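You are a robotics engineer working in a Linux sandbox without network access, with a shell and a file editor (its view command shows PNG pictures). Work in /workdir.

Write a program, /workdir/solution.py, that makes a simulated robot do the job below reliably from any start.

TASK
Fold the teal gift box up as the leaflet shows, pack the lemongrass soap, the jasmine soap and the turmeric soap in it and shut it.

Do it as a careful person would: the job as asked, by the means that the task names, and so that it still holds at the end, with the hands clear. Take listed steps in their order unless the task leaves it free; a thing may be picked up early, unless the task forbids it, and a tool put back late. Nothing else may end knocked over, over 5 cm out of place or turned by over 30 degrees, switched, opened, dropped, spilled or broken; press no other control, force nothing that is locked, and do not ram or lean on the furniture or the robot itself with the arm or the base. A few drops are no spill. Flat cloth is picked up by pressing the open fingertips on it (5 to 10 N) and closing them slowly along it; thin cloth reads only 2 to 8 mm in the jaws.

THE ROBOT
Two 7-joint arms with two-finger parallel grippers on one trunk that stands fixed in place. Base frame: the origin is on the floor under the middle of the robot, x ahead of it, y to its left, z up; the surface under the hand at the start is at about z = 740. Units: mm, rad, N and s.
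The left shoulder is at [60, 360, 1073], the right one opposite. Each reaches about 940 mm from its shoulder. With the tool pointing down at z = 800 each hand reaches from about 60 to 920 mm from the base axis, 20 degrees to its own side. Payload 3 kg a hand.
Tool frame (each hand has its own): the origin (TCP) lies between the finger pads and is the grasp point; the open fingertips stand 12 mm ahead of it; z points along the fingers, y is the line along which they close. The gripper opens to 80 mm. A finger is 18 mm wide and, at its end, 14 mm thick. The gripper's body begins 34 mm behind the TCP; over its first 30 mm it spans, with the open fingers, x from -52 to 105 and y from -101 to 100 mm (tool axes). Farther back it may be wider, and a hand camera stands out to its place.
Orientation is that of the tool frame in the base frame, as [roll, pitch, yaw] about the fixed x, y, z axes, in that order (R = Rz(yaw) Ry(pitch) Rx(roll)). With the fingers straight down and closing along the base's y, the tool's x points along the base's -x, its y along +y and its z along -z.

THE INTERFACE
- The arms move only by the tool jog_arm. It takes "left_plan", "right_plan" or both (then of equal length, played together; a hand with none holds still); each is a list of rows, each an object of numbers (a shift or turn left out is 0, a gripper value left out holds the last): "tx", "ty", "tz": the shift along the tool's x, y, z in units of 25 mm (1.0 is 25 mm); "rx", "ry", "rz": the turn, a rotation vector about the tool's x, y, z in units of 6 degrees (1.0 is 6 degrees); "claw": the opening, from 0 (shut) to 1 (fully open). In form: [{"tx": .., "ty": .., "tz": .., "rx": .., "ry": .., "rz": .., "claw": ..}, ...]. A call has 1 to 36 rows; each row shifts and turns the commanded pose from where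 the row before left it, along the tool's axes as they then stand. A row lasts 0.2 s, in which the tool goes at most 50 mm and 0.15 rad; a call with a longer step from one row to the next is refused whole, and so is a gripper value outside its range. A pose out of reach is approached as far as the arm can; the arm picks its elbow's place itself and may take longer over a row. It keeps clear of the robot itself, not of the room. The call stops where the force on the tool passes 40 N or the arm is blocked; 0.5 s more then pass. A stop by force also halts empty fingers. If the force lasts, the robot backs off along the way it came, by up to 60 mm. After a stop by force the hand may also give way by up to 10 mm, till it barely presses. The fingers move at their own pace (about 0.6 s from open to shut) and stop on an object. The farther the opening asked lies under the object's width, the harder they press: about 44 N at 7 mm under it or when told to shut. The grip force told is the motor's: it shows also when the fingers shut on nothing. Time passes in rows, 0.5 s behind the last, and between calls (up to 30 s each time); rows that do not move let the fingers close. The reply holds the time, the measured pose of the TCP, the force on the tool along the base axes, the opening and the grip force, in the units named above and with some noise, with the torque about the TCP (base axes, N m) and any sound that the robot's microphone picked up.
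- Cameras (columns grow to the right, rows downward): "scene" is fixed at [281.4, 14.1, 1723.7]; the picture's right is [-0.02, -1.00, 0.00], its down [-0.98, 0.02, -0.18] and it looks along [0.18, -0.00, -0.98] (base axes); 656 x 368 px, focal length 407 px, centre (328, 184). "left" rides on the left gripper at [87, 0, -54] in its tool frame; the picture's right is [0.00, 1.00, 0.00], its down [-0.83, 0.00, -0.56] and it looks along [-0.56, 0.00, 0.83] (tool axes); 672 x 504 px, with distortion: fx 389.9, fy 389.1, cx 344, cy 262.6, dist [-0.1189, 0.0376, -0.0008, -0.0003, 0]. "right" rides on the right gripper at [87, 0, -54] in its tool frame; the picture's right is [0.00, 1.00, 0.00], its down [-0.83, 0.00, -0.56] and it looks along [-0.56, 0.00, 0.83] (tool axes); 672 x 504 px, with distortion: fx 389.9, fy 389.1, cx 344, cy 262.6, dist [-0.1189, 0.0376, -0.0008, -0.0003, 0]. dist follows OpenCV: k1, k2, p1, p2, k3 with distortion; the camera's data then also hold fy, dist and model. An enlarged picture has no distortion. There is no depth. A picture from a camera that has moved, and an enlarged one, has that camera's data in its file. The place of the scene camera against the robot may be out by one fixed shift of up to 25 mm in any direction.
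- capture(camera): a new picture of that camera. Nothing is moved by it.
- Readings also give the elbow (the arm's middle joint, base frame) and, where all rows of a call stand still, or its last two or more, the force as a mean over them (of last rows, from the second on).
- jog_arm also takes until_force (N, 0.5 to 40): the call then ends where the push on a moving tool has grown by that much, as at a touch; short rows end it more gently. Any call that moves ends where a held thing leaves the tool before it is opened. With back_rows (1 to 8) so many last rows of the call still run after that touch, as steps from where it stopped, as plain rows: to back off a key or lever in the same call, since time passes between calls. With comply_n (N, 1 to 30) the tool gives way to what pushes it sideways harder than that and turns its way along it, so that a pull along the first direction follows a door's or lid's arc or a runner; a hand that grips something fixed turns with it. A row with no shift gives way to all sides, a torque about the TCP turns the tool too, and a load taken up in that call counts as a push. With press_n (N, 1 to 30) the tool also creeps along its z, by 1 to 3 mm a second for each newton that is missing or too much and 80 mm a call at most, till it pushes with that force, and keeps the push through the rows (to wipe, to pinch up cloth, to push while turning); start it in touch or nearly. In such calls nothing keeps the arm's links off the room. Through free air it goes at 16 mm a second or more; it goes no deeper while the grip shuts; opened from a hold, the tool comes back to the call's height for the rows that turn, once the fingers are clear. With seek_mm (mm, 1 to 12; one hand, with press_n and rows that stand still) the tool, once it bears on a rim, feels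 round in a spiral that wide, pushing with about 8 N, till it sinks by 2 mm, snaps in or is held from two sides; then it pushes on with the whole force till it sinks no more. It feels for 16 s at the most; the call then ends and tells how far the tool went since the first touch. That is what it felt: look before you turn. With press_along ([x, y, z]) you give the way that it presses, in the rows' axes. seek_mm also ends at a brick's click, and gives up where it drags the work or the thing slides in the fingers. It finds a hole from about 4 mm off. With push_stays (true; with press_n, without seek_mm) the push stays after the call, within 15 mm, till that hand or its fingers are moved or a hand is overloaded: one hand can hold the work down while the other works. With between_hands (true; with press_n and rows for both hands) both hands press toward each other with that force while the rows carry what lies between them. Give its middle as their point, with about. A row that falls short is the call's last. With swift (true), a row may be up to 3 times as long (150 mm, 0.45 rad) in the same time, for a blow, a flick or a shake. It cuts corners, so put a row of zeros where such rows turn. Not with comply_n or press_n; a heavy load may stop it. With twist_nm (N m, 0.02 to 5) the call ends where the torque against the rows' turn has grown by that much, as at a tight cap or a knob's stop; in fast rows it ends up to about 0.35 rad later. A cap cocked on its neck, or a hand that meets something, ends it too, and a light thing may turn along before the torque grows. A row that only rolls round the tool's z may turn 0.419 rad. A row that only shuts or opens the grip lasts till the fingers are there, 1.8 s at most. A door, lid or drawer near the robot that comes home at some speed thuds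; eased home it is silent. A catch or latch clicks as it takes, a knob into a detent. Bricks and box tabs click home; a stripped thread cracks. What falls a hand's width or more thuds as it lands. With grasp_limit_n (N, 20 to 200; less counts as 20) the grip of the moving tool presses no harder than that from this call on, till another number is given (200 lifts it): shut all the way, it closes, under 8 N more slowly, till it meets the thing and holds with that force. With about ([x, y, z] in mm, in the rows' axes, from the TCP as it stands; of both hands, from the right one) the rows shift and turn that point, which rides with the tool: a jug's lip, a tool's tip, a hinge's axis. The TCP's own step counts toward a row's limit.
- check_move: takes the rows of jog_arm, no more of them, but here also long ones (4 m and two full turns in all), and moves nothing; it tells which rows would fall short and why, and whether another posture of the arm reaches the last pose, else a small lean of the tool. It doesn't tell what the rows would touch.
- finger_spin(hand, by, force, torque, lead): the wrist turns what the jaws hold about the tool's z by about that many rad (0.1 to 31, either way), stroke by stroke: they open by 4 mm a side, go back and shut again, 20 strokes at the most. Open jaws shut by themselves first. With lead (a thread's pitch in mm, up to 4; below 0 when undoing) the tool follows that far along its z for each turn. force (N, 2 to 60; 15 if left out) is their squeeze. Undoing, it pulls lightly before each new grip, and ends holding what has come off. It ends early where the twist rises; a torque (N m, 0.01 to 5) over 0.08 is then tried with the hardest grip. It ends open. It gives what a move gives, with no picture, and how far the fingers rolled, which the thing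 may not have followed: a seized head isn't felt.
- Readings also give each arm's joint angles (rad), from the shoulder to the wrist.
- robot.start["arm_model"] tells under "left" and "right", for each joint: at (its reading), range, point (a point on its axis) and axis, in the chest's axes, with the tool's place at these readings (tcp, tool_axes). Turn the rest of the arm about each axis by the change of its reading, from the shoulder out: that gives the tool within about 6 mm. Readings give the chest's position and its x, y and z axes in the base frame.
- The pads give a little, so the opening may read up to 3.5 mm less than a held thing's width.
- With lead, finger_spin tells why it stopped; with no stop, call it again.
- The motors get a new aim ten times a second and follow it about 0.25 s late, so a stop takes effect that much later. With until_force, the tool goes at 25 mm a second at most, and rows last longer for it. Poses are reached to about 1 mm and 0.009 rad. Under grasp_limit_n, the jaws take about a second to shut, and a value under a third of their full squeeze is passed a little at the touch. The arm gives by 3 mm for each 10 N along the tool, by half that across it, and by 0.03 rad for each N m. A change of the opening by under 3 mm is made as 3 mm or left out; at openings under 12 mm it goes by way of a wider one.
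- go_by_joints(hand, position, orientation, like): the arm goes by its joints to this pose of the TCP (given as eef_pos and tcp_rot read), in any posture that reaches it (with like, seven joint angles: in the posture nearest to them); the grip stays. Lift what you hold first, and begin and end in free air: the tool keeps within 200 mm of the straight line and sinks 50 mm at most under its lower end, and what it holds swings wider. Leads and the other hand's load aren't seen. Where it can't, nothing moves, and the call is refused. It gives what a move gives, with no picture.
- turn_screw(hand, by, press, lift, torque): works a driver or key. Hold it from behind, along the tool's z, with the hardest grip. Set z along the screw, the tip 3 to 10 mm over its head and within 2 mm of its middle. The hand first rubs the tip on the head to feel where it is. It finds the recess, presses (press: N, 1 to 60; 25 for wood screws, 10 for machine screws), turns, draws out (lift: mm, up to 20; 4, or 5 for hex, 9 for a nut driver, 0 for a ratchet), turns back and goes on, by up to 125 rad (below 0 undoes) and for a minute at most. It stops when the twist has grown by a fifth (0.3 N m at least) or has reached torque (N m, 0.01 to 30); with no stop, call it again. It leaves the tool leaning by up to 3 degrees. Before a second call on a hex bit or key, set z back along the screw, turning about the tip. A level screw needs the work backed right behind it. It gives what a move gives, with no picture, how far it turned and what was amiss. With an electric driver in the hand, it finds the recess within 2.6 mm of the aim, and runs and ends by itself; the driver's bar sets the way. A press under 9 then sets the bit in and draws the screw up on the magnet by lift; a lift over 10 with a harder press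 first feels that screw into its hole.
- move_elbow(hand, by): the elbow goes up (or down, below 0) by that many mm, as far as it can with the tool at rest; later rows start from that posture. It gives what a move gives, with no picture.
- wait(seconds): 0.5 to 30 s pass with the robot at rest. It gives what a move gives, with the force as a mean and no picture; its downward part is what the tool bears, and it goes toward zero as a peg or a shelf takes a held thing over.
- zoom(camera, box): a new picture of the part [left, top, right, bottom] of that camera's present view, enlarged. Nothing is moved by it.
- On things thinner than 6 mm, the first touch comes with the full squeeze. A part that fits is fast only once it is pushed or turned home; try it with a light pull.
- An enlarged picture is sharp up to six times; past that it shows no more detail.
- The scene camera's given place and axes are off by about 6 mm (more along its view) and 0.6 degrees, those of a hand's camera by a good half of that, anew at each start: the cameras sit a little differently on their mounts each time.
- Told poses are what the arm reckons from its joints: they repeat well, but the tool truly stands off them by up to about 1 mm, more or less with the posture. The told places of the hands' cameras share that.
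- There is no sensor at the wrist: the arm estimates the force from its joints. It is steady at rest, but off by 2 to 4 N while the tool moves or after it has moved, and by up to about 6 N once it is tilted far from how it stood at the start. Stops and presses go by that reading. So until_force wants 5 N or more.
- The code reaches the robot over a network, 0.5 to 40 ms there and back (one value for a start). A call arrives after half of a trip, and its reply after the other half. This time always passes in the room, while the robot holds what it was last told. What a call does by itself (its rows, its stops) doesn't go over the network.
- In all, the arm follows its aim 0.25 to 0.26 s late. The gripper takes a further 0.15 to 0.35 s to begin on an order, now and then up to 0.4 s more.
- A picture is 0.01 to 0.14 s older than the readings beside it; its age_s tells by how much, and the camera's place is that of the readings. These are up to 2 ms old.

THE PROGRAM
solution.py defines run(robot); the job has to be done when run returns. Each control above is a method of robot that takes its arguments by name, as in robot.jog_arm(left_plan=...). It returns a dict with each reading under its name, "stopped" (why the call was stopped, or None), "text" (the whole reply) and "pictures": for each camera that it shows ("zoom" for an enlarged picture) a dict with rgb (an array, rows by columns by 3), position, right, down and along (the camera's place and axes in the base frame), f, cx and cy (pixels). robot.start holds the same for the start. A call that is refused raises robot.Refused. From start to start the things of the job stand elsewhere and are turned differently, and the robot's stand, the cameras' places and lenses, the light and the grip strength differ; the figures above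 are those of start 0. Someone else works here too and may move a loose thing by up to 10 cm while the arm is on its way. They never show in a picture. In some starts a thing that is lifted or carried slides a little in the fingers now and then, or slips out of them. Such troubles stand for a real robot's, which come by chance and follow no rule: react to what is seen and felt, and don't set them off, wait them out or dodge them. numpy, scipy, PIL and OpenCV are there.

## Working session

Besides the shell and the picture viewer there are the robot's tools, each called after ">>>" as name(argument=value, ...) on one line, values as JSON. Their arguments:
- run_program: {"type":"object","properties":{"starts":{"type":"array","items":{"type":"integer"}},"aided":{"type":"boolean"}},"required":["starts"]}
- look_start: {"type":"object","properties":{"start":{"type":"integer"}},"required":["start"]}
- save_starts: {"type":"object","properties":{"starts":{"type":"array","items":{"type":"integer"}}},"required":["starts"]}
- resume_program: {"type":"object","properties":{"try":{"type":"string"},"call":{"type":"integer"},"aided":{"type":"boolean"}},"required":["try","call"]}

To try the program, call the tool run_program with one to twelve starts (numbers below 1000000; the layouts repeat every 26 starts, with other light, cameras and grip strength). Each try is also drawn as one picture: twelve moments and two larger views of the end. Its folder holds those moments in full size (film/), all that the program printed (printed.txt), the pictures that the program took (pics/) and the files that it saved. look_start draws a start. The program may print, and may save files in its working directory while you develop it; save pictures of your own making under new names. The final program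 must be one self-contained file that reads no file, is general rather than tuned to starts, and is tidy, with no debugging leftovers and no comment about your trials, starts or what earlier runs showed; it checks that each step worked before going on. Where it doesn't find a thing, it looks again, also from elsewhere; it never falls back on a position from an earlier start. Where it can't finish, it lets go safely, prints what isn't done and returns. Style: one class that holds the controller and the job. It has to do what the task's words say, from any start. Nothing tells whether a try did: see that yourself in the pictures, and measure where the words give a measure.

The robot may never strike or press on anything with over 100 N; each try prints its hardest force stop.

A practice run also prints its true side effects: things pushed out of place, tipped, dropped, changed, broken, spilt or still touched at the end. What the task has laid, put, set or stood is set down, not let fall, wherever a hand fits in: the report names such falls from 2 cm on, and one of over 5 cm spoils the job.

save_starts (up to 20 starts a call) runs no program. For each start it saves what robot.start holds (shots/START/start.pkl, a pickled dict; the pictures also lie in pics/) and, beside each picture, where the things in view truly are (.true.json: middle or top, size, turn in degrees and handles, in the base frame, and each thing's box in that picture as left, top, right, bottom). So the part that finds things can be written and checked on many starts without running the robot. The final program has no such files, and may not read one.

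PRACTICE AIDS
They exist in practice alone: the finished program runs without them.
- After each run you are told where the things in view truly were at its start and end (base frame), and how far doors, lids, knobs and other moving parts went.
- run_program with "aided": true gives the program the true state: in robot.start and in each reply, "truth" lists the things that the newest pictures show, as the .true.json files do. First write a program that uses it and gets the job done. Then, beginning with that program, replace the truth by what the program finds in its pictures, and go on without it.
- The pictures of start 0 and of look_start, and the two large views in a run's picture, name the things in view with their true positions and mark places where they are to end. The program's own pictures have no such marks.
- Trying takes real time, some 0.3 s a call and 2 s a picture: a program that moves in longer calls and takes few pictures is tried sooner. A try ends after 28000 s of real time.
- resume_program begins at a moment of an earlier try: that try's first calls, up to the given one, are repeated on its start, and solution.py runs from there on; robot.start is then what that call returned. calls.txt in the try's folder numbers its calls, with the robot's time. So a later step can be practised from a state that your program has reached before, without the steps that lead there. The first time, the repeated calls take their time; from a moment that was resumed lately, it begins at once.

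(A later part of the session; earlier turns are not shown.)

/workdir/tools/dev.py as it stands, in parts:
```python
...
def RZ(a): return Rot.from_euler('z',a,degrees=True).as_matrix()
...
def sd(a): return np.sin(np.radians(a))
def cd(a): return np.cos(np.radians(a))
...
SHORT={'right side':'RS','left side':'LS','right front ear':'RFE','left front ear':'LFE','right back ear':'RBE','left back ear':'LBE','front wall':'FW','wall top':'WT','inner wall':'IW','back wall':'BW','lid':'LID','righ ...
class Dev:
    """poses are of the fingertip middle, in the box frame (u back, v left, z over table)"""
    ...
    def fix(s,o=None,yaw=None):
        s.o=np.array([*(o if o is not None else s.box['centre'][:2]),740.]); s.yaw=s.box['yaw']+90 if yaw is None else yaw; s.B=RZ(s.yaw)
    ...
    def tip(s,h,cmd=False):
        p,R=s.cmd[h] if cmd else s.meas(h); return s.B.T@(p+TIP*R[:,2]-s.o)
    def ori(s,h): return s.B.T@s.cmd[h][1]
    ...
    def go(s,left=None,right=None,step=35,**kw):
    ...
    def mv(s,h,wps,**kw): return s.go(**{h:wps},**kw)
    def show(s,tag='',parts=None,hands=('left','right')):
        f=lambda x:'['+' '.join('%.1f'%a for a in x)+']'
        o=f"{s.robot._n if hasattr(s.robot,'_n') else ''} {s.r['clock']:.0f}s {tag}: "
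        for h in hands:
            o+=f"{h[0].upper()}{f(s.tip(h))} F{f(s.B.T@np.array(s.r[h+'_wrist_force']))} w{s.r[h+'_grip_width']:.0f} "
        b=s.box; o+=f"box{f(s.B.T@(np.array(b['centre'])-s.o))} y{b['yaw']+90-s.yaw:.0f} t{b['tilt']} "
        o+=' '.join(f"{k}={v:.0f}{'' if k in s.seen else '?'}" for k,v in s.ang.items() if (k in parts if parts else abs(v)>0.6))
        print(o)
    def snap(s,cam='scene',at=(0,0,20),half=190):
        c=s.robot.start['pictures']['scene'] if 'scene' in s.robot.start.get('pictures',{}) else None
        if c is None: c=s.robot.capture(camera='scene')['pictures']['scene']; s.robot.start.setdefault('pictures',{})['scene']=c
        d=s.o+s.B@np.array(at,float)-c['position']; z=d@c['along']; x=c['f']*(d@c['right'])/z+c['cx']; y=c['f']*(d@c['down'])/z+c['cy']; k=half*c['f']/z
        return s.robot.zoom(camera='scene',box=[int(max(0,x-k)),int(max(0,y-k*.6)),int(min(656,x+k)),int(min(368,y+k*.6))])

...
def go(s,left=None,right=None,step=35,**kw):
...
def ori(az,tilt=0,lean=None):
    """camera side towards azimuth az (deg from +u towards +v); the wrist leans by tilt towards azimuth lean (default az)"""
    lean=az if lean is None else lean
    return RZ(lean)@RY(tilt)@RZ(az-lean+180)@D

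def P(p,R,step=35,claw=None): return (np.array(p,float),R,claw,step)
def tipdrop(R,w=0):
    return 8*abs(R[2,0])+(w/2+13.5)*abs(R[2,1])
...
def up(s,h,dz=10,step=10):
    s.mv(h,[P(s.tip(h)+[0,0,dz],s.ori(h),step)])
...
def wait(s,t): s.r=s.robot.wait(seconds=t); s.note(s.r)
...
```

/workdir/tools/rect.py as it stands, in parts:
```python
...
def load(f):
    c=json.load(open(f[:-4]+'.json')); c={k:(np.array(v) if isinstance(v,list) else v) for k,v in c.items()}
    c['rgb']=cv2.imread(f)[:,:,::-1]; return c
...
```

```bash
cd /workdir; ls; ls tools runs v; cat tools/dev.py; cat solution.py
```

```text
pics
runs
shots
solution.py
start0
tools
v
runs:
003_start0
004_start0
005_start0
006_start0
007_start0
008_start0
009_start0
010_start0
011_start0
012_start0
013_start0
014_start0
015_start0
016_start0

tools:
__pycache__
base0.py
dev.py
mont.py
rect.py

v:
m.png
m2.png
ortho.png
import numpy as np, os, sys, time, pickle
from scipy.spatial.transform import Rotation as Rot
D=np.diag([-1.,1,-1])
def RY(a): return Rot.from_euler('y',a,degrees=True).as_matrix()
def RZ(a): return Rot.from_euler('z',a,degrees=True).as_matrix()
def RX(a): return Rot.from_euler('x',a,degrees=True).as_matrix()
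def sd(a): return np.sin(np.radians(a))
def cd(a): return np.cos(np.radians(a))
TIP=12.4
SHORT={'right side':'RS','left side':'LS','right front ear':'RFE','left front ear':'LFE','right back ear':'RBE','left back ear':'LBE','front wall':'FW','wall top':'WT','inner wall':'IW','back wall':'BW','lid':'LID','right lid wing':'RW','left lid wing':'LW','lid flap':'FL'}
class Dev:
    """poses are of the fingertip middle, in the box frame (u back, v left, z over table)"""
    def __init__(s,robot):
        s.robot=robot; s.r=robot.start; s.cmd={}; s.ang={}; s.box=None; s.soap={}
        s.sync('left'); s.sync('right'); s.note(s.r); s.fix()
    def note(s,r):
        s.seen=set()
        for t in r.get('truth',[]):
            n=t['name']
            if n=='teal gift box': s.box=t
            elif 'now' in t: s.ang[SHORT[n[14:]]]=t['now']; s.seen.add(SHORT[n[14:]])
            elif 'soap' in n: s.soap[n.split()[0]]=t
    def fix(s,o=None,yaw=None):
        s.o=np.array([*(o if o is not None else s.box['centre'][:2]),740.]); s.yaw=s.box['yaw']+90 if yaw is None else yaw; s.B=RZ(s.yaw)
    def meas(s,h):
        R=Rot.from_euler('xyz',s.r[h+'_tcp_rot']).as_matrix(); return np.array(s.r[h+'_eef_pos'],float),R
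    def sync(s,h): s.cmd[h]=s.meas(h)
    def tip(s,h,cmd=False):
        p,R=s.cmd[h] if cmd else s.meas(h); return s.B.T@(p+TIP*R[:,2]-s.o)
    def ori(s,h): return s.B.T@s.cmd[h][1]
    def W(s,p,R):
        R=s.B@R; return s.o+s.B@np.array(p,float)-TIP*R[:,2],R
    def plan(s,h,wps,step,ang=0.14):
        out=[]; p0,R0=s.cmd[h]
        for w in wps:
            if isinstance(w,dict):
                out.append((p0,R0,w.get('claw'))); continue
            p1,R1=s.W(w[0],w[1]); claw=w[2] if len(w)>2 else None
            rv=Rot.from_matrix(R0.T@R1).as_rotvec()
            n=int(max(1,np.ceil(np.linalg.norm(p1-p0)/(w[3] if len(w)>3 else step)-1e-6),np.ceil(np.linalg.norm(rv)/ang)))
            t0=p0+TIP*R0[:,2]; t1=p1+TIP*R1[:,2]
            for i in range(1,n+1):
                R=R0@Rot.from_rotvec(rv*i/n).as_matrix(); out.append((t0+(t1-t0)*i/n-TIP*R[:,2],R,claw))
            p0,R0=p1,R1
        return out
    def go(s,left=None,right=None,step=35,**kw):
        P={h:s.plan(h,w,step) for h,w in (('left',left),('right',right)) if w}
        n=max(len(p) for p in P.values())
        for h in P: P[h]+=[(P[h][-1][0],P[h][-1][1],None)]*(n-len(P[h]))
        for a in range(0,n,36):
            args={}; before=dict(s.cmd)
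            for h in P:
                rows=[]; p0,R0=s.cmd[h]
                for p,R,c in P[h][a:a+36]:
                    t=R0.T@(p-p0)/25; w=np.degrees(Rot.from_matrix(R0.T@R).as_rotvec())/6
                    d={k:float(x) for k,x in zip(('tx','ty','tz','rx','ry','rz'),[*t,*w]) if abs(x)>1e-7}
                    if c is not None: d['claw']=float(c)/80
                    rows.append(d); p0,R0=p,R
                args[h+'_plan']=rows; s.cmd[h]=(p0,R0)
            s.r=s.robot.jog_arm(**args,**kw); s.note(s.r)
            if s.r['stopped'] or 'press_n' in kw or 'comply_n' in kw:
                if s.r['stopped']: print('   STOP',s.r['stopped'][11:90].replace('the force on the tool ',''))
                for h in P: s.cmd[h]=(s.meas(h)[0],s.cmd[h][1] if np.allclose(before[h][1],s.cmd[h][1],atol=1e-4) else s.meas(h)[1])
                if s.r['stopped']: return False
        ex=[l for l in s.r['text'].split('\n') if not l.startswith(('left','right','clock','chest','stops so'))]
        if ex: print('   TEXT',ex)
        return True
    def mv(s,h,wps,**kw): return s.go(**{h:wps},**kw)
    def show(s,tag='',parts=None,hands=('left','right')):
        f=lambda x:'['+' '.join('%.1f'%a for a in x)+']'
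        o=f"{s.robot._n if hasattr(s.robot,'_n') else ''} {s.r['clock']:.0f}s {tag}: "
        for h in hands:
            o+=f"{h[0].upper()}{f(s.tip(h))} F{f(s.B.T@np.array(s.r[h+'_wrist_force']))} w{s.r[h+'_grip_width']:.0f} "
        b=s.box; o+=f"box{f(s.B.T@(np.array(b['centre'])-s.o))} y{b['yaw']+90-s.yaw:.0f} t{b['tilt']} "
        o+=' '.join(f"{k}={v:.0f}{'' if k in s.seen else '?'}" for k,v in s.ang.items() if (k in parts if parts else abs(v)>0.6))
        print(o)
    def snap(s,cam='scene',at=(0,0,20),half=190):
        c=s.robot.start['pictures']['scene'] if 'scene' in s.robot.start.get('pictures',{}) else None
        if c is None: c=s.robot.capture(camera='scene')['pictures']['scene']; s.robot.start.setdefault('pictures',{})['scene']=c
        d=s.o+s.B@np.array(at,float)-c['position']; z=d@c['along']; x=c['f']*(d@c['right'])/z+c['cx']; y=c['f']*(d@c['down'])/z+c['cy']; k=half*c['f']/z
        return s.robot.zoom(camera='scene',box=[int(max(0,x-k)),int(max(0,y-k*.6)),int(min(656,x+k)),int(min(368,y+k*.6))])

# hand model: boxes (lo,hi) in a frame at the fingertip middle, x,y tool axes, h = -z
def hand_boxes(w):
    g=w/2
    B=[('body',(-19,-101,46),(19,101,112)),('flange',(-32,-32,98),(32,32,115)),('bump',(-53,-17,55),(-30,17,92)),
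       ('cam',(74,-15,62),(106,15,94)),('stalk',(30,-5,80),(78,5,108)),('l7',(-40,-40,112),(40,40,260)),('l7b',(-25,-90,122),(25,0,170))]
    for sg in (1,-1):
        a,b=sorted((sg*g,sg*(g+13.5))); B.append(('tip',(-8.8,a,0),(8.8,b,18)))
        a,b=sorted((sg*(g+6),sg*(g+19))); B.append(('fin',(-10,a,19),(10,b,28)))
        a,b=sorted((sg*(g+10),sg*(g+25))); B.append(('fin',(-11,a,28),(11,b,46)))
    return B
def box_pts(lo,hi,st=8):
    ax=[np.linspace(l,h,max(2,int(np.ceil((h-l)/st))+1)) for l,h in zip(lo,hi)]
    G=np.stack(np.meshgrid(*ax,indexing='ij'),-1).reshape(-1,3)
    k=((G==np.array(lo))|(G==np.array(hi))).sum(1)>=2
    return G[k]
_c={}
def hand_pts(w):
    w=round(w)
    if w not in _c:
        B=hand_boxes(w); P=[box_pts(l,h) for n,l,h in B]
        _c[w]=(np.vstack(P)*[1,1,-1],np.concatenate([[n]*len(p) for (n,_,_),p in zip(B,P)]),B)
    return _c[w]
def hand_gap(a,b):
    best=(1e9,'')
    for (p,R,w),(q,S,x) in ((a,b),(b,a)):
        P,N,_=hand_pts(w); L=((P@R.T+p-q)@S)*[1,1,-1]
        for n,lo,hi in hand_pts(x)[2]:
            e=np.maximum(np.array(lo)-L,L-np.array(hi)); dd=np.linalg.norm(np.maximum(e,0),axis=1)+np.minimum(e.max(1),0); i=dd.argmin()
            if dd[i]<best[0]: best=(dd[i],N[i]+'/'+n)
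    return best
def floor_gap(a):
    p,R,w=a; P,N,_=hand_pts(w); z=(P@R.T+p)[:,2]; z=np.where(N=='tip',1e9,z); return z.min(),N[z.argmin()]
_go=Dev.go
def go(s,left=None,right=None,step=35,**kw):
    P={h:s.plan(h,w,step) if w else [(*s.cmd[h],None)] for h,w in (('left',left),('right',right))}
    w={h:s.r[h+'_grip_width'] for h in P}; worst=(1e9,''); fl=(1e9,'')
    for i in range(max(map(len,P.values()))):
        S=[]
        for h in P:
            p,R,c=P[h][min(i,len(P[h])-1)]
            if c is not None: w[h]=c
            S.append((p+TIP*R[:,2]-[0,0,740],R,w[h])); fl=min(fl,floor_gap(S[-1]))
        if np.linalg.norm(S[0][0]-S[1][0])<330: worst=min(worst,hand_gap(*S))
    if worst[0]<8 or fl[0]<3: print('   CLEARANCE hands %.0f %s floor %.0f %s'%(*worst,*fl))
    if worst[0]<0 or fl[0]<-4: raise SystemExit('collision')
    return _go(s,left,right,step,**kw)
Dev.go=go
def ori(az,tilt=0,lean=None):
    """camera side towards azimuth az (deg from +u towards +v); the wrist leans by tilt towards azimuth lean (default az)"""
    lean=az if lean is None else lean
    return RZ(lean)@RY(tilt)@RZ(az-lean+180)@D

def P(p,R,step=35,claw=None): return (np.array(p,float),R,claw,step)
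def tipdrop(R,w=0):
    return 8*abs(R[2,0])+(w/2+13.5)*abs(R[2,1])
def press(s,h,uv,R,force=22,z0=3,w=0):
    z=z0+tipdrop(R,w); u,v=uv
    for k in range(3):
        ok=s.mv(h,[P((u,v,z+6),R),P((u,v,z+2),R,2),P((u,v,z-.8),R,.6),P((u,v,z-force/3.2),R,2),{},{}])
        if ok: return
Dev.press=press
def up(s,h,dz=10,step=10):
    s.mv(h,[P(s.tip(h)+[0,0,dz],s.ori(h),step)])
Dev.up=up
def wait(s,t): s.r=s.robot.wait(seconds=t); s.note(s.r)
Dev.wait=wait
import sys; sys.path.insert(0,'/workdir/tools')
from dev import *
def run(robot):
    d=Dev(robot); d.fix((400.4,66),9.4)
    RL=ori(90,14); R0=ori(-90); off=8.8; U=-25
    d.go(right=[P((U,-150,30),d.ori('right'),6),P((U,-150,50),R0),P((U,-150,10),R0)])
    d.up('left'); d.press('left',(35,70),RL); d.show('hold')
    def at(a):
        if a<=90: return P((U,-96.5-39*cd(a)-1.5*sd(a)-off+1,max(8,39*sd(a)-12)),R0,6)
        z=1.5+27*sd(a)-1.5*cd(a); return P((U,-96.5-27*cd(a)-1.5*sd(a)-off,z),R0,6)
    last=26
    for a,t in ((60,0),(60,10),(90,0),(90,0),(90,15),(120,0),(120,15),(140,0),(155,0),(155,10)):
        d.go(right=[at(x) for x in np.arange(last-5,a+1,5)]+[at(a),{},{}]); 
        if t: d.wait(t)
        d.show('push%d %d'%(a,t),hands=('right',))
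        d.go(right=[at(x) for x in np.arange(a,last,-10)]+[P((U,-150,10),R0,10),{},{}]); d.show('back',hands=())
        last=d.ang['RS']
    d.wait(20); d.show('wait',hands=())
    robot.capture(camera='right')
```

View /workdir/start0/pics/000_scene.png

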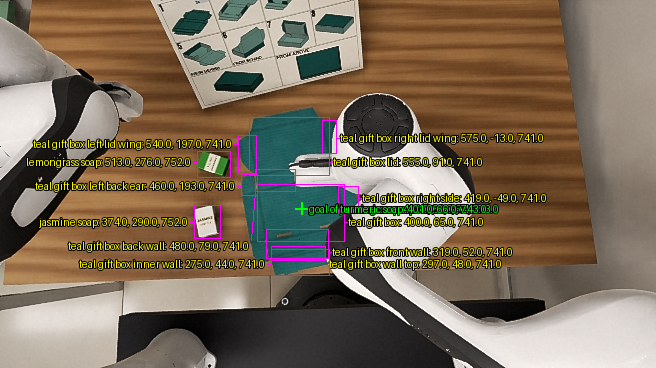

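```bash
cd /workdir; cat shots/0/pics/000_scene.true.json | python3 -c "
import json,sys
d=json.load(sys.stdin)
for t in (d if isinstance(d,list) else d.get('things',d)): print(t)
"; ls runs/*/pics | head -80; ls pics
```

```text
{'name': 'teal gift box', 'centre': [400.0, 65.0, 741.0], 'size': [193.0, 123.0, 3.0], 'yaw': -80.0, 'tilt': 0, 'foot_top_z': [740.0, 743.0], 'box': [257, 184, 344, 241]}
{'name': 'lemongrass soap', 'centre': [513.0, 276.0, 752.0], 'size': [44.0, 68.0, 24.0], 'yaw': 161.0, 'tilt': 0, 'foot_top_z': [740.0, 764.0], 'box': [197, 151, 230, 177]}
{'name': 'teal gift box inside', 'top': [401.0, 66.0, 743.0], 'size': [166.0, 86.0], 'yaw': -80.0}
{'name': 'jasmine soap', 'centre': [374.0, 290.0, 752.0], 'size': [44.0, 68.0, 24.0], 'yaw': -78.0, 'tilt': 0, 'foot_top_z': [740.0, 764.0], 'box': [194, 205, 220, 238]}
{'name': 'turmeric soap', 'centre': [471.0, -196.0, 752.0], 'size': [44.0, 68.0, 24.0], 'yaw': 174.0, 'tilt': 0, 'foot_top_z': [740.0, 764.0]}
{'name': 'teal gift box right side', 'centre': [419.0, -49.0, 741.0], 'moves': 'turns', 'axis': [-0.99, -0.17, 0.0], 'pivot': [416.0, -30.0, 741.0], 'now': 0.0, 'shut_open': [90.0, 0.0], 'box': [338, 186, 358, 213]}
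{'name': 'teal gift box right front ear', 'centre': [338.0, -63.0, 741.0], 'handles': [[319.0, -62.0, 741.0]], 'moves': 'turns', 'axis': [-0.17, 0.99, 0.0], 'pivot': [362.0, -59.0, 741.0], 'now': 0.0, 'shut_open': [90.0, 0.0]}
{'name': 'teal gift box right back ear', 'centre': [498.0, -36.0, 741.0], 'handles': [[514.0, -29.0, 741.0]], 'moves': 'turns', 'axis': [0.17, -0.99, 0.0], 'pivot': [476.0, -40.0, 741.0], 'now': 0.0, 'shut_open': [90.0, 0.0]}
{'name': 'teal gift box front wall', 'centre': [319.0, 52.0, 741.0], 'moves': 'turns', 'axis': [-0.17, 0.99, 0.0], 'pivot': [339.0, 55.0, 741.0], 'now': -0.0, 'shut_open': [90.0, 0.0], 'box': [266, 229, 328, 258]}
{'name': 'teal gift box back wall', 'centre': [480.0, 79.0, 741.0], 'moves': 'turns', 'axis': [0.17, -0.99, 0.0], 'pivot': [460.0, 75.0, 741.0], 'now': -0.0, 'shut_open': [90.0, 0.0], 'box': [255, 169, 295, 191]}
{'name': 'teal gift box wall top', 'centre': [297.0, 48.0, 741.0], 'moves': 'turns', 'axis': [-0.17, 0.99, 0.0], 'pivot': [300.0, 49.0, 741.0], 'now': -0.0, 'shut_open': [90.0, 0.0], 'box': [271, 246, 325, 260]}
{'name': 'teal gift box left lid wing', 'centre': [540.0, 197.0, 741.0], 'handles': [[546.0, 207.0, 741.0]], 'moves': 'turns', 'axis': [0.99, 0.17, 0.0], 'pivot': [540.0, 182.0, 741.0], 'now': 0.0, 'shut_open': [90.0, 0.0], 'box': [238, 135, 256, 173]}
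{'name': 'teal gift box inner wall', 'centre': [275.0, 44.0, 741.0], 'handles': [[264.0, 42.0, 741.0]], 'moves': 'turns', 'axis': [-0.17, 0.99, 0.0], 'pivot': [294.0, 47.0, 741.0], 'now': 0.0, 'shut_open': [90.0, 0.0], 'box': [271, 249, 329, 275]}
{'name': 'teal gift box right lid wing', 'centre': [575.0, -13.0, 741.0], 'handles': [[585.0, -20.0, 741.0]], 'moves': 'turns', 'axis': [-0.99, -0.17, 0.0], 'pivot': [570.0, 1.0, 741.0], 'now': 0.0, 'shut_open': [90.0, 0.0], 'box': [322, 120, 336, 153]}
{'name': 'teal gift box left back ear', 'centre': [460.0, 193.0, 741.0], 'handles': [[477.0, 188.0, 741.0]], 'moves': 'turns', 'axis': [0.17, -0.99, 0.0], 'pivot': [438.0, 190.0, 741.0], 'now': 0.0, 'shut_open': [90.0, 0.0], 'box': [241, 174, 257, 195]}
{'name': 'teal gift box lid', 'centre': [555.0, 91.0, 741.0], 'moves': 'turns', 'axis': [0.17, -0.99, 0.0], 'pivot': [499.0, 82.0, 741.0], 'now': -0.0, 'shut_open': [90.0, 0.0], 'box': [249, 117, 329, 175]}
runs/003_start0/pics:
000_left.json
000_left.png
000_right.json
000_right.png
000_scene.json
000_scene.png
002_right.json
002_right.png
003_zoom.json
003_zoom.png
004_zoom.json
004_zoom.png
005_zoom.json
005_zoom.png
006_zoom.json
006_zoom.png

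runs/004_start0/pics:
000_left.json
000_left.png
000_right.json
000_right.png
000_scene.json
000_scene.png
002_right.json
002_right.png
003_zoom.json
003_zoom.png
004_zoom.json
004_zoom.png
005_zoom.json
005_zoom.png
006_zoom.json
006_zoom.png
007_zoom.json
007_zoom.png
008_zoom.json
008_zoom.png
009_zoom.json
009_zoom.png
010_zoom.json
010_zoom.png
011_zoom.json
011_zoom.png
014_right.json
014_right.png
015_zoom.json
015_zoom.png
016_zoom.json
016_zoom.png
017_zoom.json
017_zoom.png
018_zoom.json
018_zoom.png

runs/005_start0/pics:
000_left.json
000_left.png
000_right.json
000_right.png
000_scene.json
000_scene.png
004_left.json
004_left.png
005_zoom.json
005_zoom.png
007_left.json
007_left.png
008_zoom.json
008_zoom.png
011_zoom.json
011_zoom.png

runs/006_start0/pics:
000_left.json
000_left.png
000_right.json
000_right.png
000_scene.json
```

```bash
cd /workdir; python3 tools/mont.py v/m.png 3 0.8 runs/004_start0/pics/*zoom.png; ls pics; cat tools/rect.py tools/mont.py
```

```text
import cv2,json,numpy as np
def load(f):
    c=json.load(open(f[:-4]+'.json')); c={k:(np.array(v) if isinstance(v,list) else v) for k,v in c.items()}
    c['rgb']=cv2.imread(f)[:,:,::-1]; return c
def project(c,P):
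    d=P-c['position']; x=d@c['right']; y=d@c['down']; z=d@c['along']
    z=np.where(z<1,1e-3,z)
    x=x/z;y=y/z
    if 'dist' in c:
        k1,k2,p1,p2,k3=c['dist']; r2=x*x+y*y; s=1+k1*r2+k2*r2*r2+k3*r2**3
        x,y=x*s+2*p1*x*y+p2*(r2+2*x*x), y*s+p1*(r2+2*y*y)+2*p2*x*y
    return np.stack([c['f']*x+c['cx'],c.get('fy',c['f'])*y+c['cy']],-1)
def rect(c,o,yaw,ur,vr,z,s):
    u=np.arange(ur[1],ur[0],-1/s); v=np.arange(vr[1],vr[0],-1/s)
    U,V=np.meshgrid(u,v,indexing='ij'); a=np.radians(yaw)
    P=np.stack([o[0]+U*np.cos(a)-V*np.sin(a),o[1]+U*np.sin(a)+V*np.cos(a),0*U+z],-1)
    q=project(c,P).astype(np.float32)
    return cv2.remap(c['rgb'],q[...,0]-.5,q[...,1]-.5,cv2.INTER_LINEAR)
import sys,cv2,numpy as np
def mont(files,out,cols=3,scale=1.0):
    ims=[cv2.imread(f) for f in files]
    h=max(i.shape[0] for i in ims); w=max(i.shape[1] for i in ims)
    rows=(len(ims)+cols-1)//cols
    M=np.zeros((rows*h,cols*w,3),np.uint8)
    for k,i in enumerate(ims):
        r,c=divmod(k,cols); M[r*h:r*h+i.shape[0],c*w:c*w+i.shape[1]]=i
        cv2.putText(M,files[k][-28:],(c*w+4,r*h+16),cv2.FONT_HERSHEY_SIMPLEX,0.55,(0,0,255),2)
    if scale!=1: M=cv2.resize(M,None,fx=scale,fy=scale,interpolation=cv2.INTER_AREA if scale<1 else cv2.INTER_CUBIC)
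    cv2.imwrite(out,M)
if __name__=='__main__':
    mont(sys.argv[4:],sys.argv[1],int(sys.argv[2]),float(sys.argv[3]))
```

View /workdir/v/m.png

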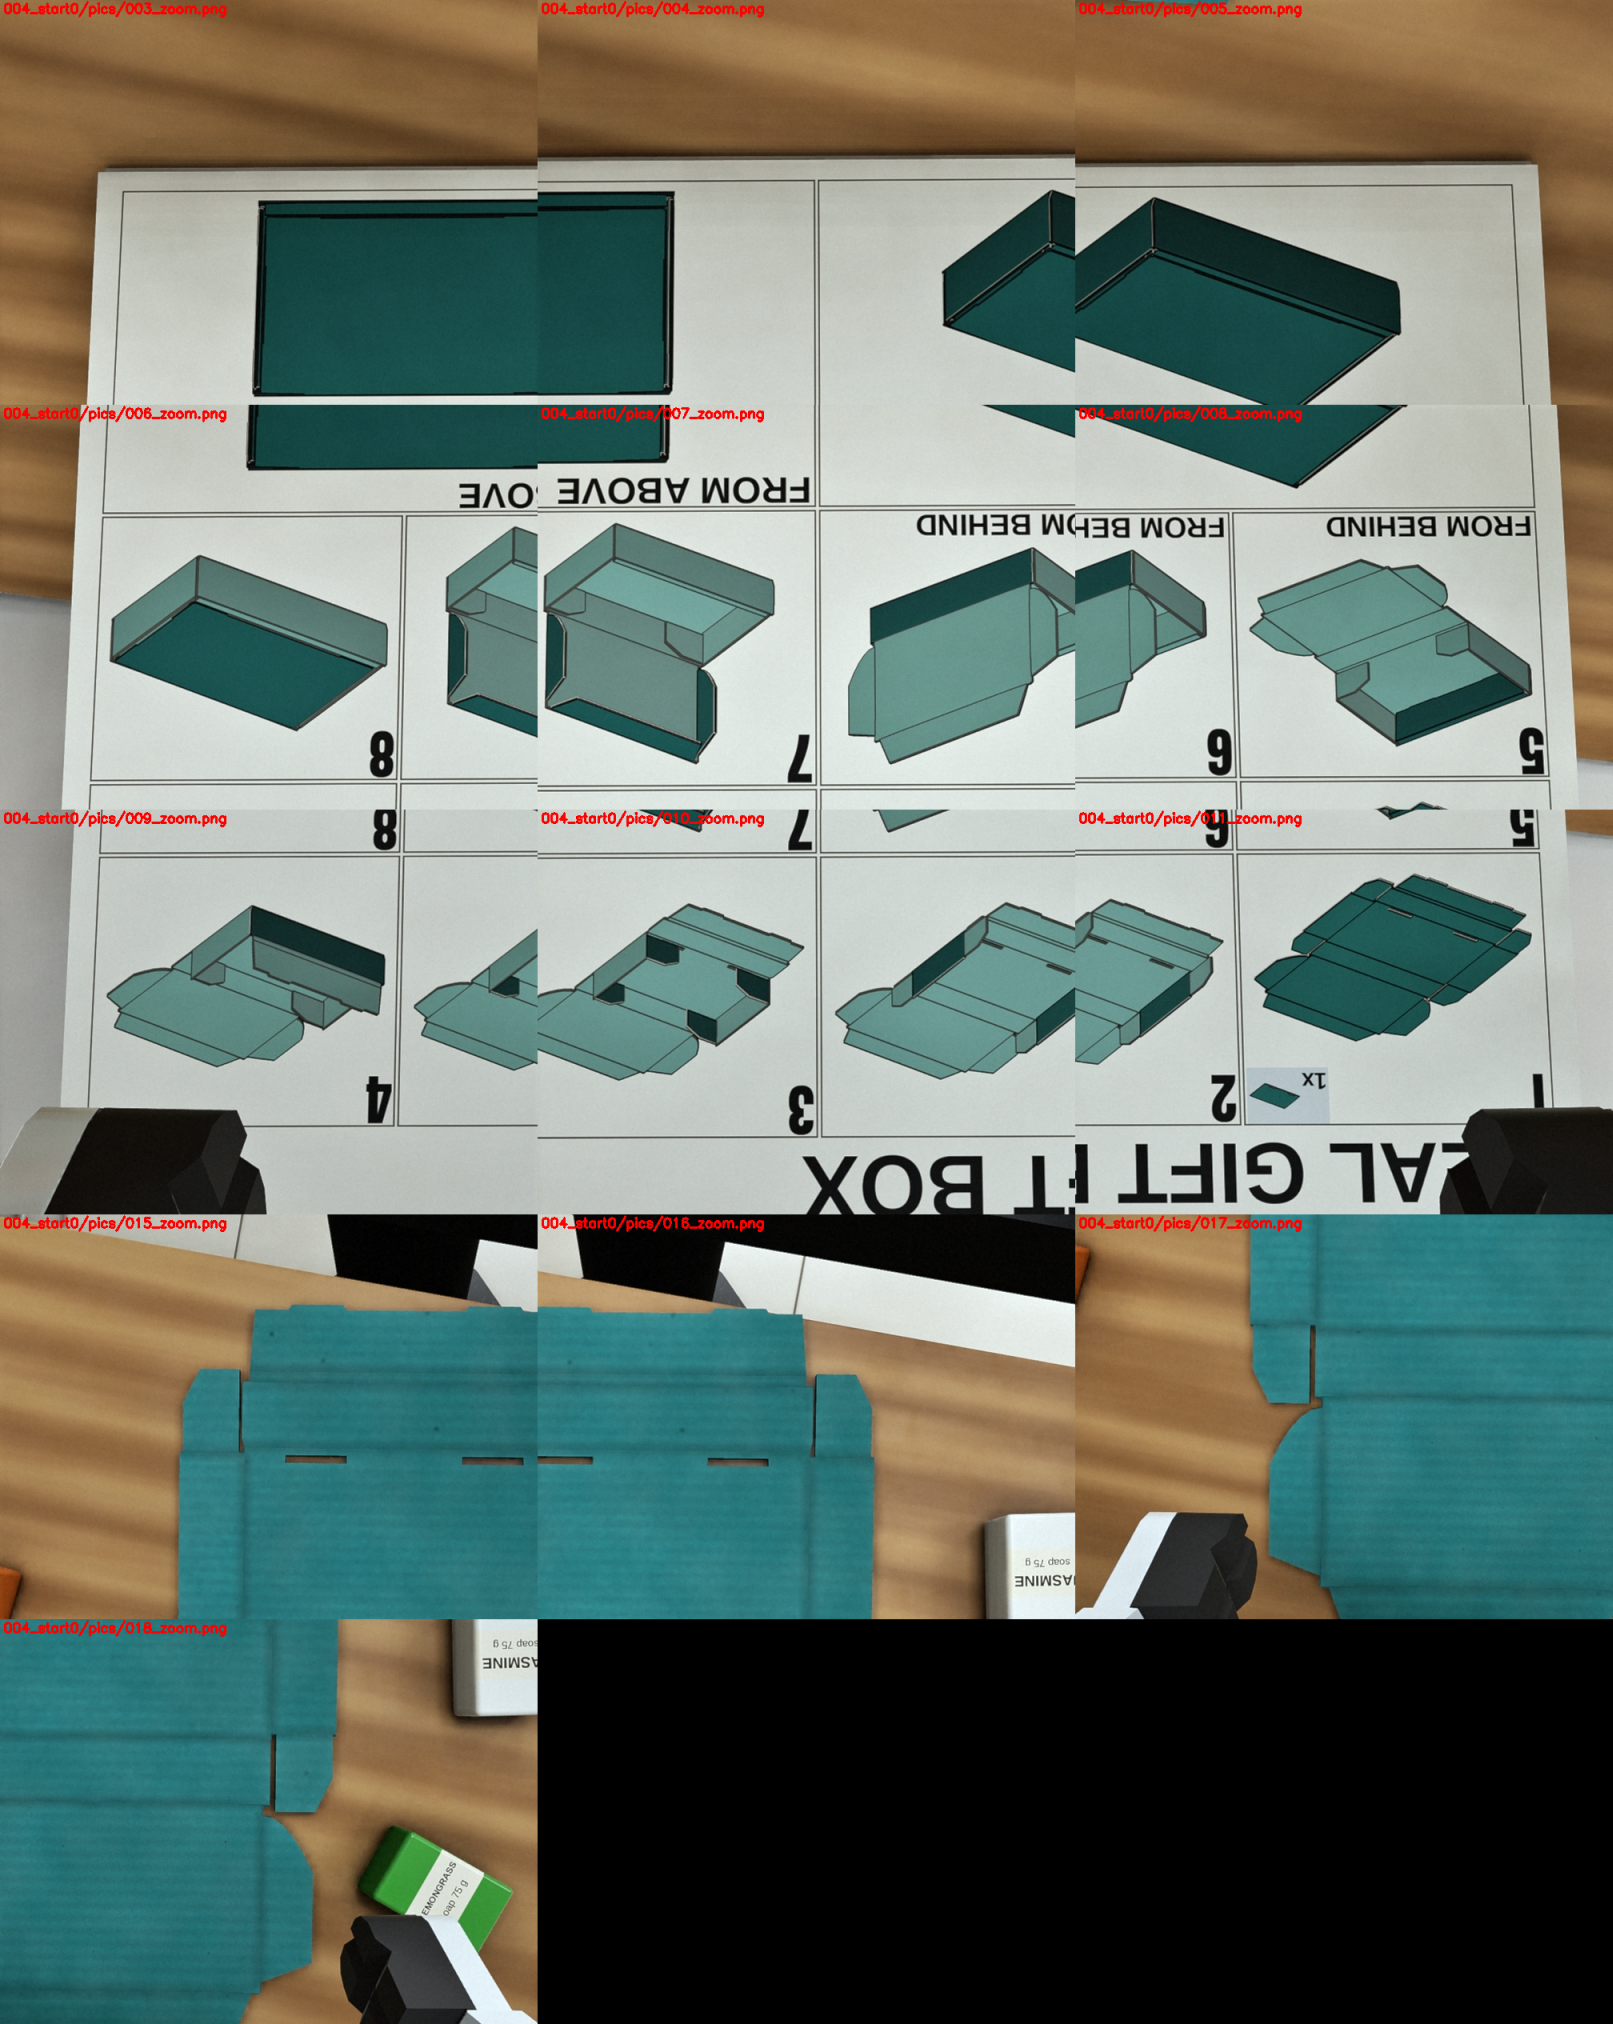

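```bash
cd /workdir; cat > tools/geo.py <<'E'
import json,glob,numpy as np,sys
sys.path.insert(0,'tools')
from dev import SHORT
obs=[]
for s in range(26):
    T={}
    for f in glob.glob(f'shots/{s}/pics/*.true.json'):
        d=json.load(open(f))
        for t in (d if isinstance(d,list) else d['things']): T[t['name']]=t
    o={}
    for n,t in T.items():
        if n=='teal gift box': o['B']=t['centre'][:2]; yaw=t['yaw']+90
        elif 'now' in t:
            k=SHORT[n[14:]]; o[k+'p']=t['pivot'][:2]; o[k+'c']=t['centre'][:2]
            if 'handles' in t: o[k+'h']=t['handles'][0][:2]
    obs.append((o,yaw))
def R(a): a=np.radians(a); return np.array([[np.cos(a),-np.sin(a)],[np.sin(a),np.cos(a)]])
pose=[(np.array(o['B']),y) for o,y in obs]
for it in range(10):
    M={}
    for (o,_),(c,y) in zip(obs,pose):
        for k,p in o.items(): M.setdefault(k,[]).append(R(y).T@(np.array(p)-c))
    S={k:np.std(v,0) for k,v in M.items()}; N={k:len(v) for k,v in M.items()}
    M={k:np.mean(v,0) for k,v in M.items()}
    pose=[]
    for o,_ in obs:
        A=np.array([M[k] for k in o]); B=np.array([o[k] for k in o]); a=A-A.mean(0); b=B-B.mean(0)
        y=np.degrees(np.arctan2((a[:,0]*b[:,1]-a[:,1]*b[:,0]).sum(),(a*b).sum())); pose.append((B.mean(0)-R(y)@A.mean(0),y))
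for k in sorted(M): print(k,M[k].round(1),S[k].round(1),N[k],end=' | ')
print()
json.dump([[*c,y] for c,y in pose],open('tools/poses.json','w'))
for s,(c,y) in enumerate(pose): print(s,c.round(1),round(y,2),end=' | ')
E
python3 tools/geo.py
```

```text
B [-0.  0.] [0.3 0.2] 26 | BWc [81.2  0.2] [0.3 0.3] 24 | BWp [61.5  0.2] [0.3 0.3] 24 | FLc [228.8   0.3] [0.3 0.2] 17 | FLh [236.6   0.5] [0.3 0.3] 17 | FLp [213.6   0.4] [0.3 0.3] 17 | FWc [-81.3   0. ] [0.3 0.3] 16 | FWp [-61.6   0. ] [0.2 0.3] 16 | IWc [-1.266e+02 -1.000e-01] [0.2 0.2] 13 | IWh [-137.7   -0.2] [0.3 0.3] 13 | IWp [-1.076e+02 -1.000e-01] [0.3 0.3] 13 | LBEc [ 80.4 116. ] [0.3 0.2] 23 | LBEh [ 96.5 108. ] [0.3 0.3] 23 | LBEp [ 58.1 117. ] [0.2 0.2] 23 | LFEc [-82.7 115.8] [0.3 0.3] 14 | LFEh [-100.7  107.8] [0.2 0.3] 14 | LFEp [-58.6 116.7] [0.3 0.3] 14 | LIDc [157.2   0.2] [0.3 0.3] 21 | LIDp [100.5   0.2] [0.3 0.3] 21 | LSc [ -0.2 116.3] [0.3 0.2] 18 | LSp [-0.2 96.5] [0.3 0.3] 18 | LWc [159.5 106.5] [0.3 0.3] 20 | LWh [168.  115.3] [0.3 0.3] 20 | LWp [157.1  92.1] [0.3 0.3] 20 | RBEc [  80.6 -115.8] [0.3 0.3] 25 | RBEh [  96.8 -111.6] [0.3 0.3] 25 | RBEp [  58.2 -116.6] [0.3 0.2] 25 | RFEc [ -82.3 -115.9] [0.3 0.2] 22 | RFEh [-100.6 -111.8] [0.3 0.3] 22 | RFEp [ -58.  -116.7] [0.3 0.3] 22 | RSc [ 1.000e-01 -1.161e+02] [0.3 0.3] 26 | RSp [  0.  -96.5] [0.3 0.3] 26 | RWc [ 159.8 -106. ] [0.3 0.3] 22 | RWh [ 168.3 -114.8] [0.3 0.3] 22 | RWp [157.4 -91.7] [0.3 0.3] 22 | WTc [-104.2   -0. ] [0.3 0.3] 14 | WTp [-1.006e+02  1.000e-01] [0.2 0.3] 14 | 
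0 [399.8  65.2] 9.52 | 1 [489.2 -67.2] 11.7 | 2 [ 455.2 -158.3] -3.22 | 3 [384.9 -36.8] -15.65 | 4 [491.3 -45.8] 49.08 | 5 [438.  -40.8] -166.89 | 6 [446.1 113.9] -47.35 | 7 [ 489.1 -127.2] 124.41 | 8 [553.5 -82.3] -147.25 | 9 [591.7  46.6] 23.79 | 10 [ 419.2 -248.2] 100.36 | 11 [ 359.8 -173.7] -12.66 | 12 [513.8 -57.4] 13.53 | 13 [439.8 145.1] 13.88 | 14 [410.8  28.2] 8.89 | 15 [378.8  35.7] 37.38 | 16 [434.9 -24.2] 31.5 | 17 [421.5  -1.6] 11.92 | 18 [414.1 -62.4] -19.59 | 19 [417.3 -83.8] -24.39 | 20 [411.3 -28.7] -19.6 | 21 [ 517.9 -179. ] -16.01 | 22 [331.3 -62.1] 0.86 | 23 [389.5  -8.9] -8.86 | 24 [501.6 -13. ] 177.28 | 25 [572.8 -23. ] -8.98 | 
```

```bash
cd /workdir; cat >> tools/dev.py <<'E'

PIV={'RS':(0,-96.5),'LS':(0,96.5),'FW':(-61.5,0),'BW':(61.5,0)}
FLAT={'WT':((-100.5,0),'FW'),'IW':((-107.5,0),'FW WT'),'LID':((100.5,0),'BW'),'FL':((213.5,0),'BW LID'),'RW':((157.3,-91.85),'BW LID'),'LW':((157.3,91.85),'BW LID'),
      'RFE':((-58.3,-116.8),'RS'),'LFE':((-58.3,116.8),'LS'),'RBE':((58.2,-116.8),'RS'),'LBE':((58.2,116.8),'LS')}
def true_pose(s,truth=None):
    A=[];B=[]
    for t in truth or s.r.get('truth',[]):
        if t['name']=='teal gift box': A.append((0,0)); B.append(t['centre'][:2])
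        elif 'now' in t:
            k=SHORT[t['name'][14:]]
            if k in PIV: A.append(PIV[k]); B.append(t['pivot'][:2])
            elif all(abs(s.ang.get(x,0))<2 for x in FLAT[k][1].split()): A.append(FLAT[k][0]); B.append(t['pivot'][:2])
    if len(A)<3: return s.box['centre'][:2],s.box['yaw']+90
    A=np.array(A,float);B=np.array(B,float); a=A-A.mean(0); b=B-B.mean(0)
    y=np.degrees(np.arctan2((a[:,0]*b[:,1]-a[:,1]*b[:,0]).sum(),(a*b).sum()))
    return B.mean(0)-RZ(y)[:2,:2]@A.mean(0),y
Dev.true_pose=true_pose
def refix(s): s.fix(*s.true_pose())
Dev.refix=refix
def land(s,h,uv,R,z0,depth,w=0,claw=None):
    """z0: height of the surface; returns the height at which the tip came to rest"""
    z=z0+tipdrop(R,w); u,v=uv
    for k in range(3):
        ok=s.mv(h,[P((u,v,z+7),R,claw=claw),P((u,v,z+3),R,2),P((u,v,z-1.2),R,.6)]+([P((u,v,z-depth),R,1.5)] if depth>1.2 else [])+[{},{}])
        if ok: return s.tip(h)[2]
Dev.land=land
def hold(s,h,uv,R,force=22,w=0,claw=None): return s.land(h,uv,R,3,force/3.1,w,claw)
Dev.hold=hold
def travel(s,h,p,R,z=70,claw=None,via=None):
    t=s.tip(h,True); R0=s.ori(h); z=max(z,p[2])
    W=[P((t[0],t[1],max(z,t[2])),R0,20)]
    if via is not None: W.append(P(((t[0]+p[0])/2,(t[1]+p[1])/2,z),via,claw=claw))
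    W+=[P((p[0],p[1],z),R,claw=claw),P(p,R,25)]
    return s.mv(h,W)
Dev.travel=travel
def flat_fold(s,h,H,n,L,R,final,secs,grab=27):
    """H: point of the hinge (u,v); n: outward unit vector; L: width of the panel"""
    H=np.array(H,float); n=np.array(n,float); T=13.5
    pt=lambda a,z,st=6: P((*(H+n*(a+T)),z),R,st)
    s.travel(h,pt(L+6,10)[0],R,claw=0)
    z0=s.land(h,H+n*(L+6+T),R,0,1.2)
    def arc(a,pre,below): return pt((L-pre)*cd(a)+1.5*sd(a),max(z0+.3,z0+1.5+(L-pre)*sd(a)-1.5*cd(a)-below))
    s.mv(h,[pt(L+5,z0+.3),pt(L-3,z0+.3,2),{}]+[arc(a,3,-.3) for a in np.arange(4,41,4)]+[{}]); s.show('lift z0=%.1f'%z0,hands=(h,))
    s.mv(h,[pt(L+5,s.tip(h)[2]-4),pt(L+5,z0+1.5),{}]); s.show('off',hands=())
    def arc2(a):
        if a<=90: return pt(L*cd(a)+1.5*sd(a)-2.5*cd(a)**2,max(z0+1.5,1.5+L*sd(a)-1.5*cd(a)-(L-grab)))
        return pt(grab*cd(a)+1.5*sd(a),1.5+grab*sd(a)-1.5*cd(a))
    s.mv(h,[arc2(a) for a in np.arange(15,final,6)]+[arc2(final),{},{}])
    if secs: s.wait(secs)
    s.show('over %d'%final,hands=(h,))
    s.mv(h,[arc2(a) for a in np.arange(final,90,-12)]+[pt(16,grab+2,8),pt(20,60,15)]); s.show('rest',hands=())
Dev.flat_fold=flat_fold
def ear(s,h,su,sv,R,w,secs,a=36):
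    """su: -1 front, +1 back; sv: side"""
    pt=lambda along,inner,z,st=8,claw=None: P((su*(58.2-along),sv*(96.5-inner),z),R,st,claw)
    W=30; z=16
    s.travel(h,pt(-33,-W/2-13.5-16,z)[0],R,claw=W)
    s.mv(h,[pt(-33,W/2-11,z),pt(a-8.8,W/2-11,z),{}]); s.show('ear in',hands=(h,))
    s.mv(h,[pt(a-8.8,w/2-1.5,z,2,w),{},{},{}])
    if secs: s.wait(secs)
    s.show('ear over',hands=(h,))
    s.mv(h,[pt(a-8.8,W/2-11,z,4,W),{},pt(a-8.8,W/2-11,60,10)]); s.show('ear rest',hands=())
Dev.ear=ear
E
cat > solution.py <<'E'
import sys; sys.path.insert(0,'/workdir/tools')
from dev import *
def run(robot):
    d=Dev(robot); d.refix(); print(d.o,d.yaw)
    A=ori(180)
    d.go(right=[P((-20,-155,90),A)],left=[P((20,150,120),ori(90,14),claw=0)])
    d.travel('left',(25,42,20),ori(90,14)); d.hold('left',(25,42),ori(90,14)); d.show('hold')
    d.flat_fold('right',(-20,-96.5),(0,-1),39,A,146,5)
    d.travel('right',(20,-130,90),ori(-90,14)); d.up('left',10,3); d.travel('left',(-20,155,70),A)
    d.refix(); d.travel('right',(25,-42,20),ori(-90,14)); d.hold('right',(25,-42),ori(-90,14)); d.show('hold')
    d.flat_fold('left',(-20,96.5),(0,1),39,A,146,5)
    d.up('right',10,3); d.hold('right',(0,-62),ori(-90,13),15)
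    d.ear('left',-1,1,A,22,3)
    d.ear('left',1,1,A,22,3)
    d.snap()
E
```

```text
(no output)
```

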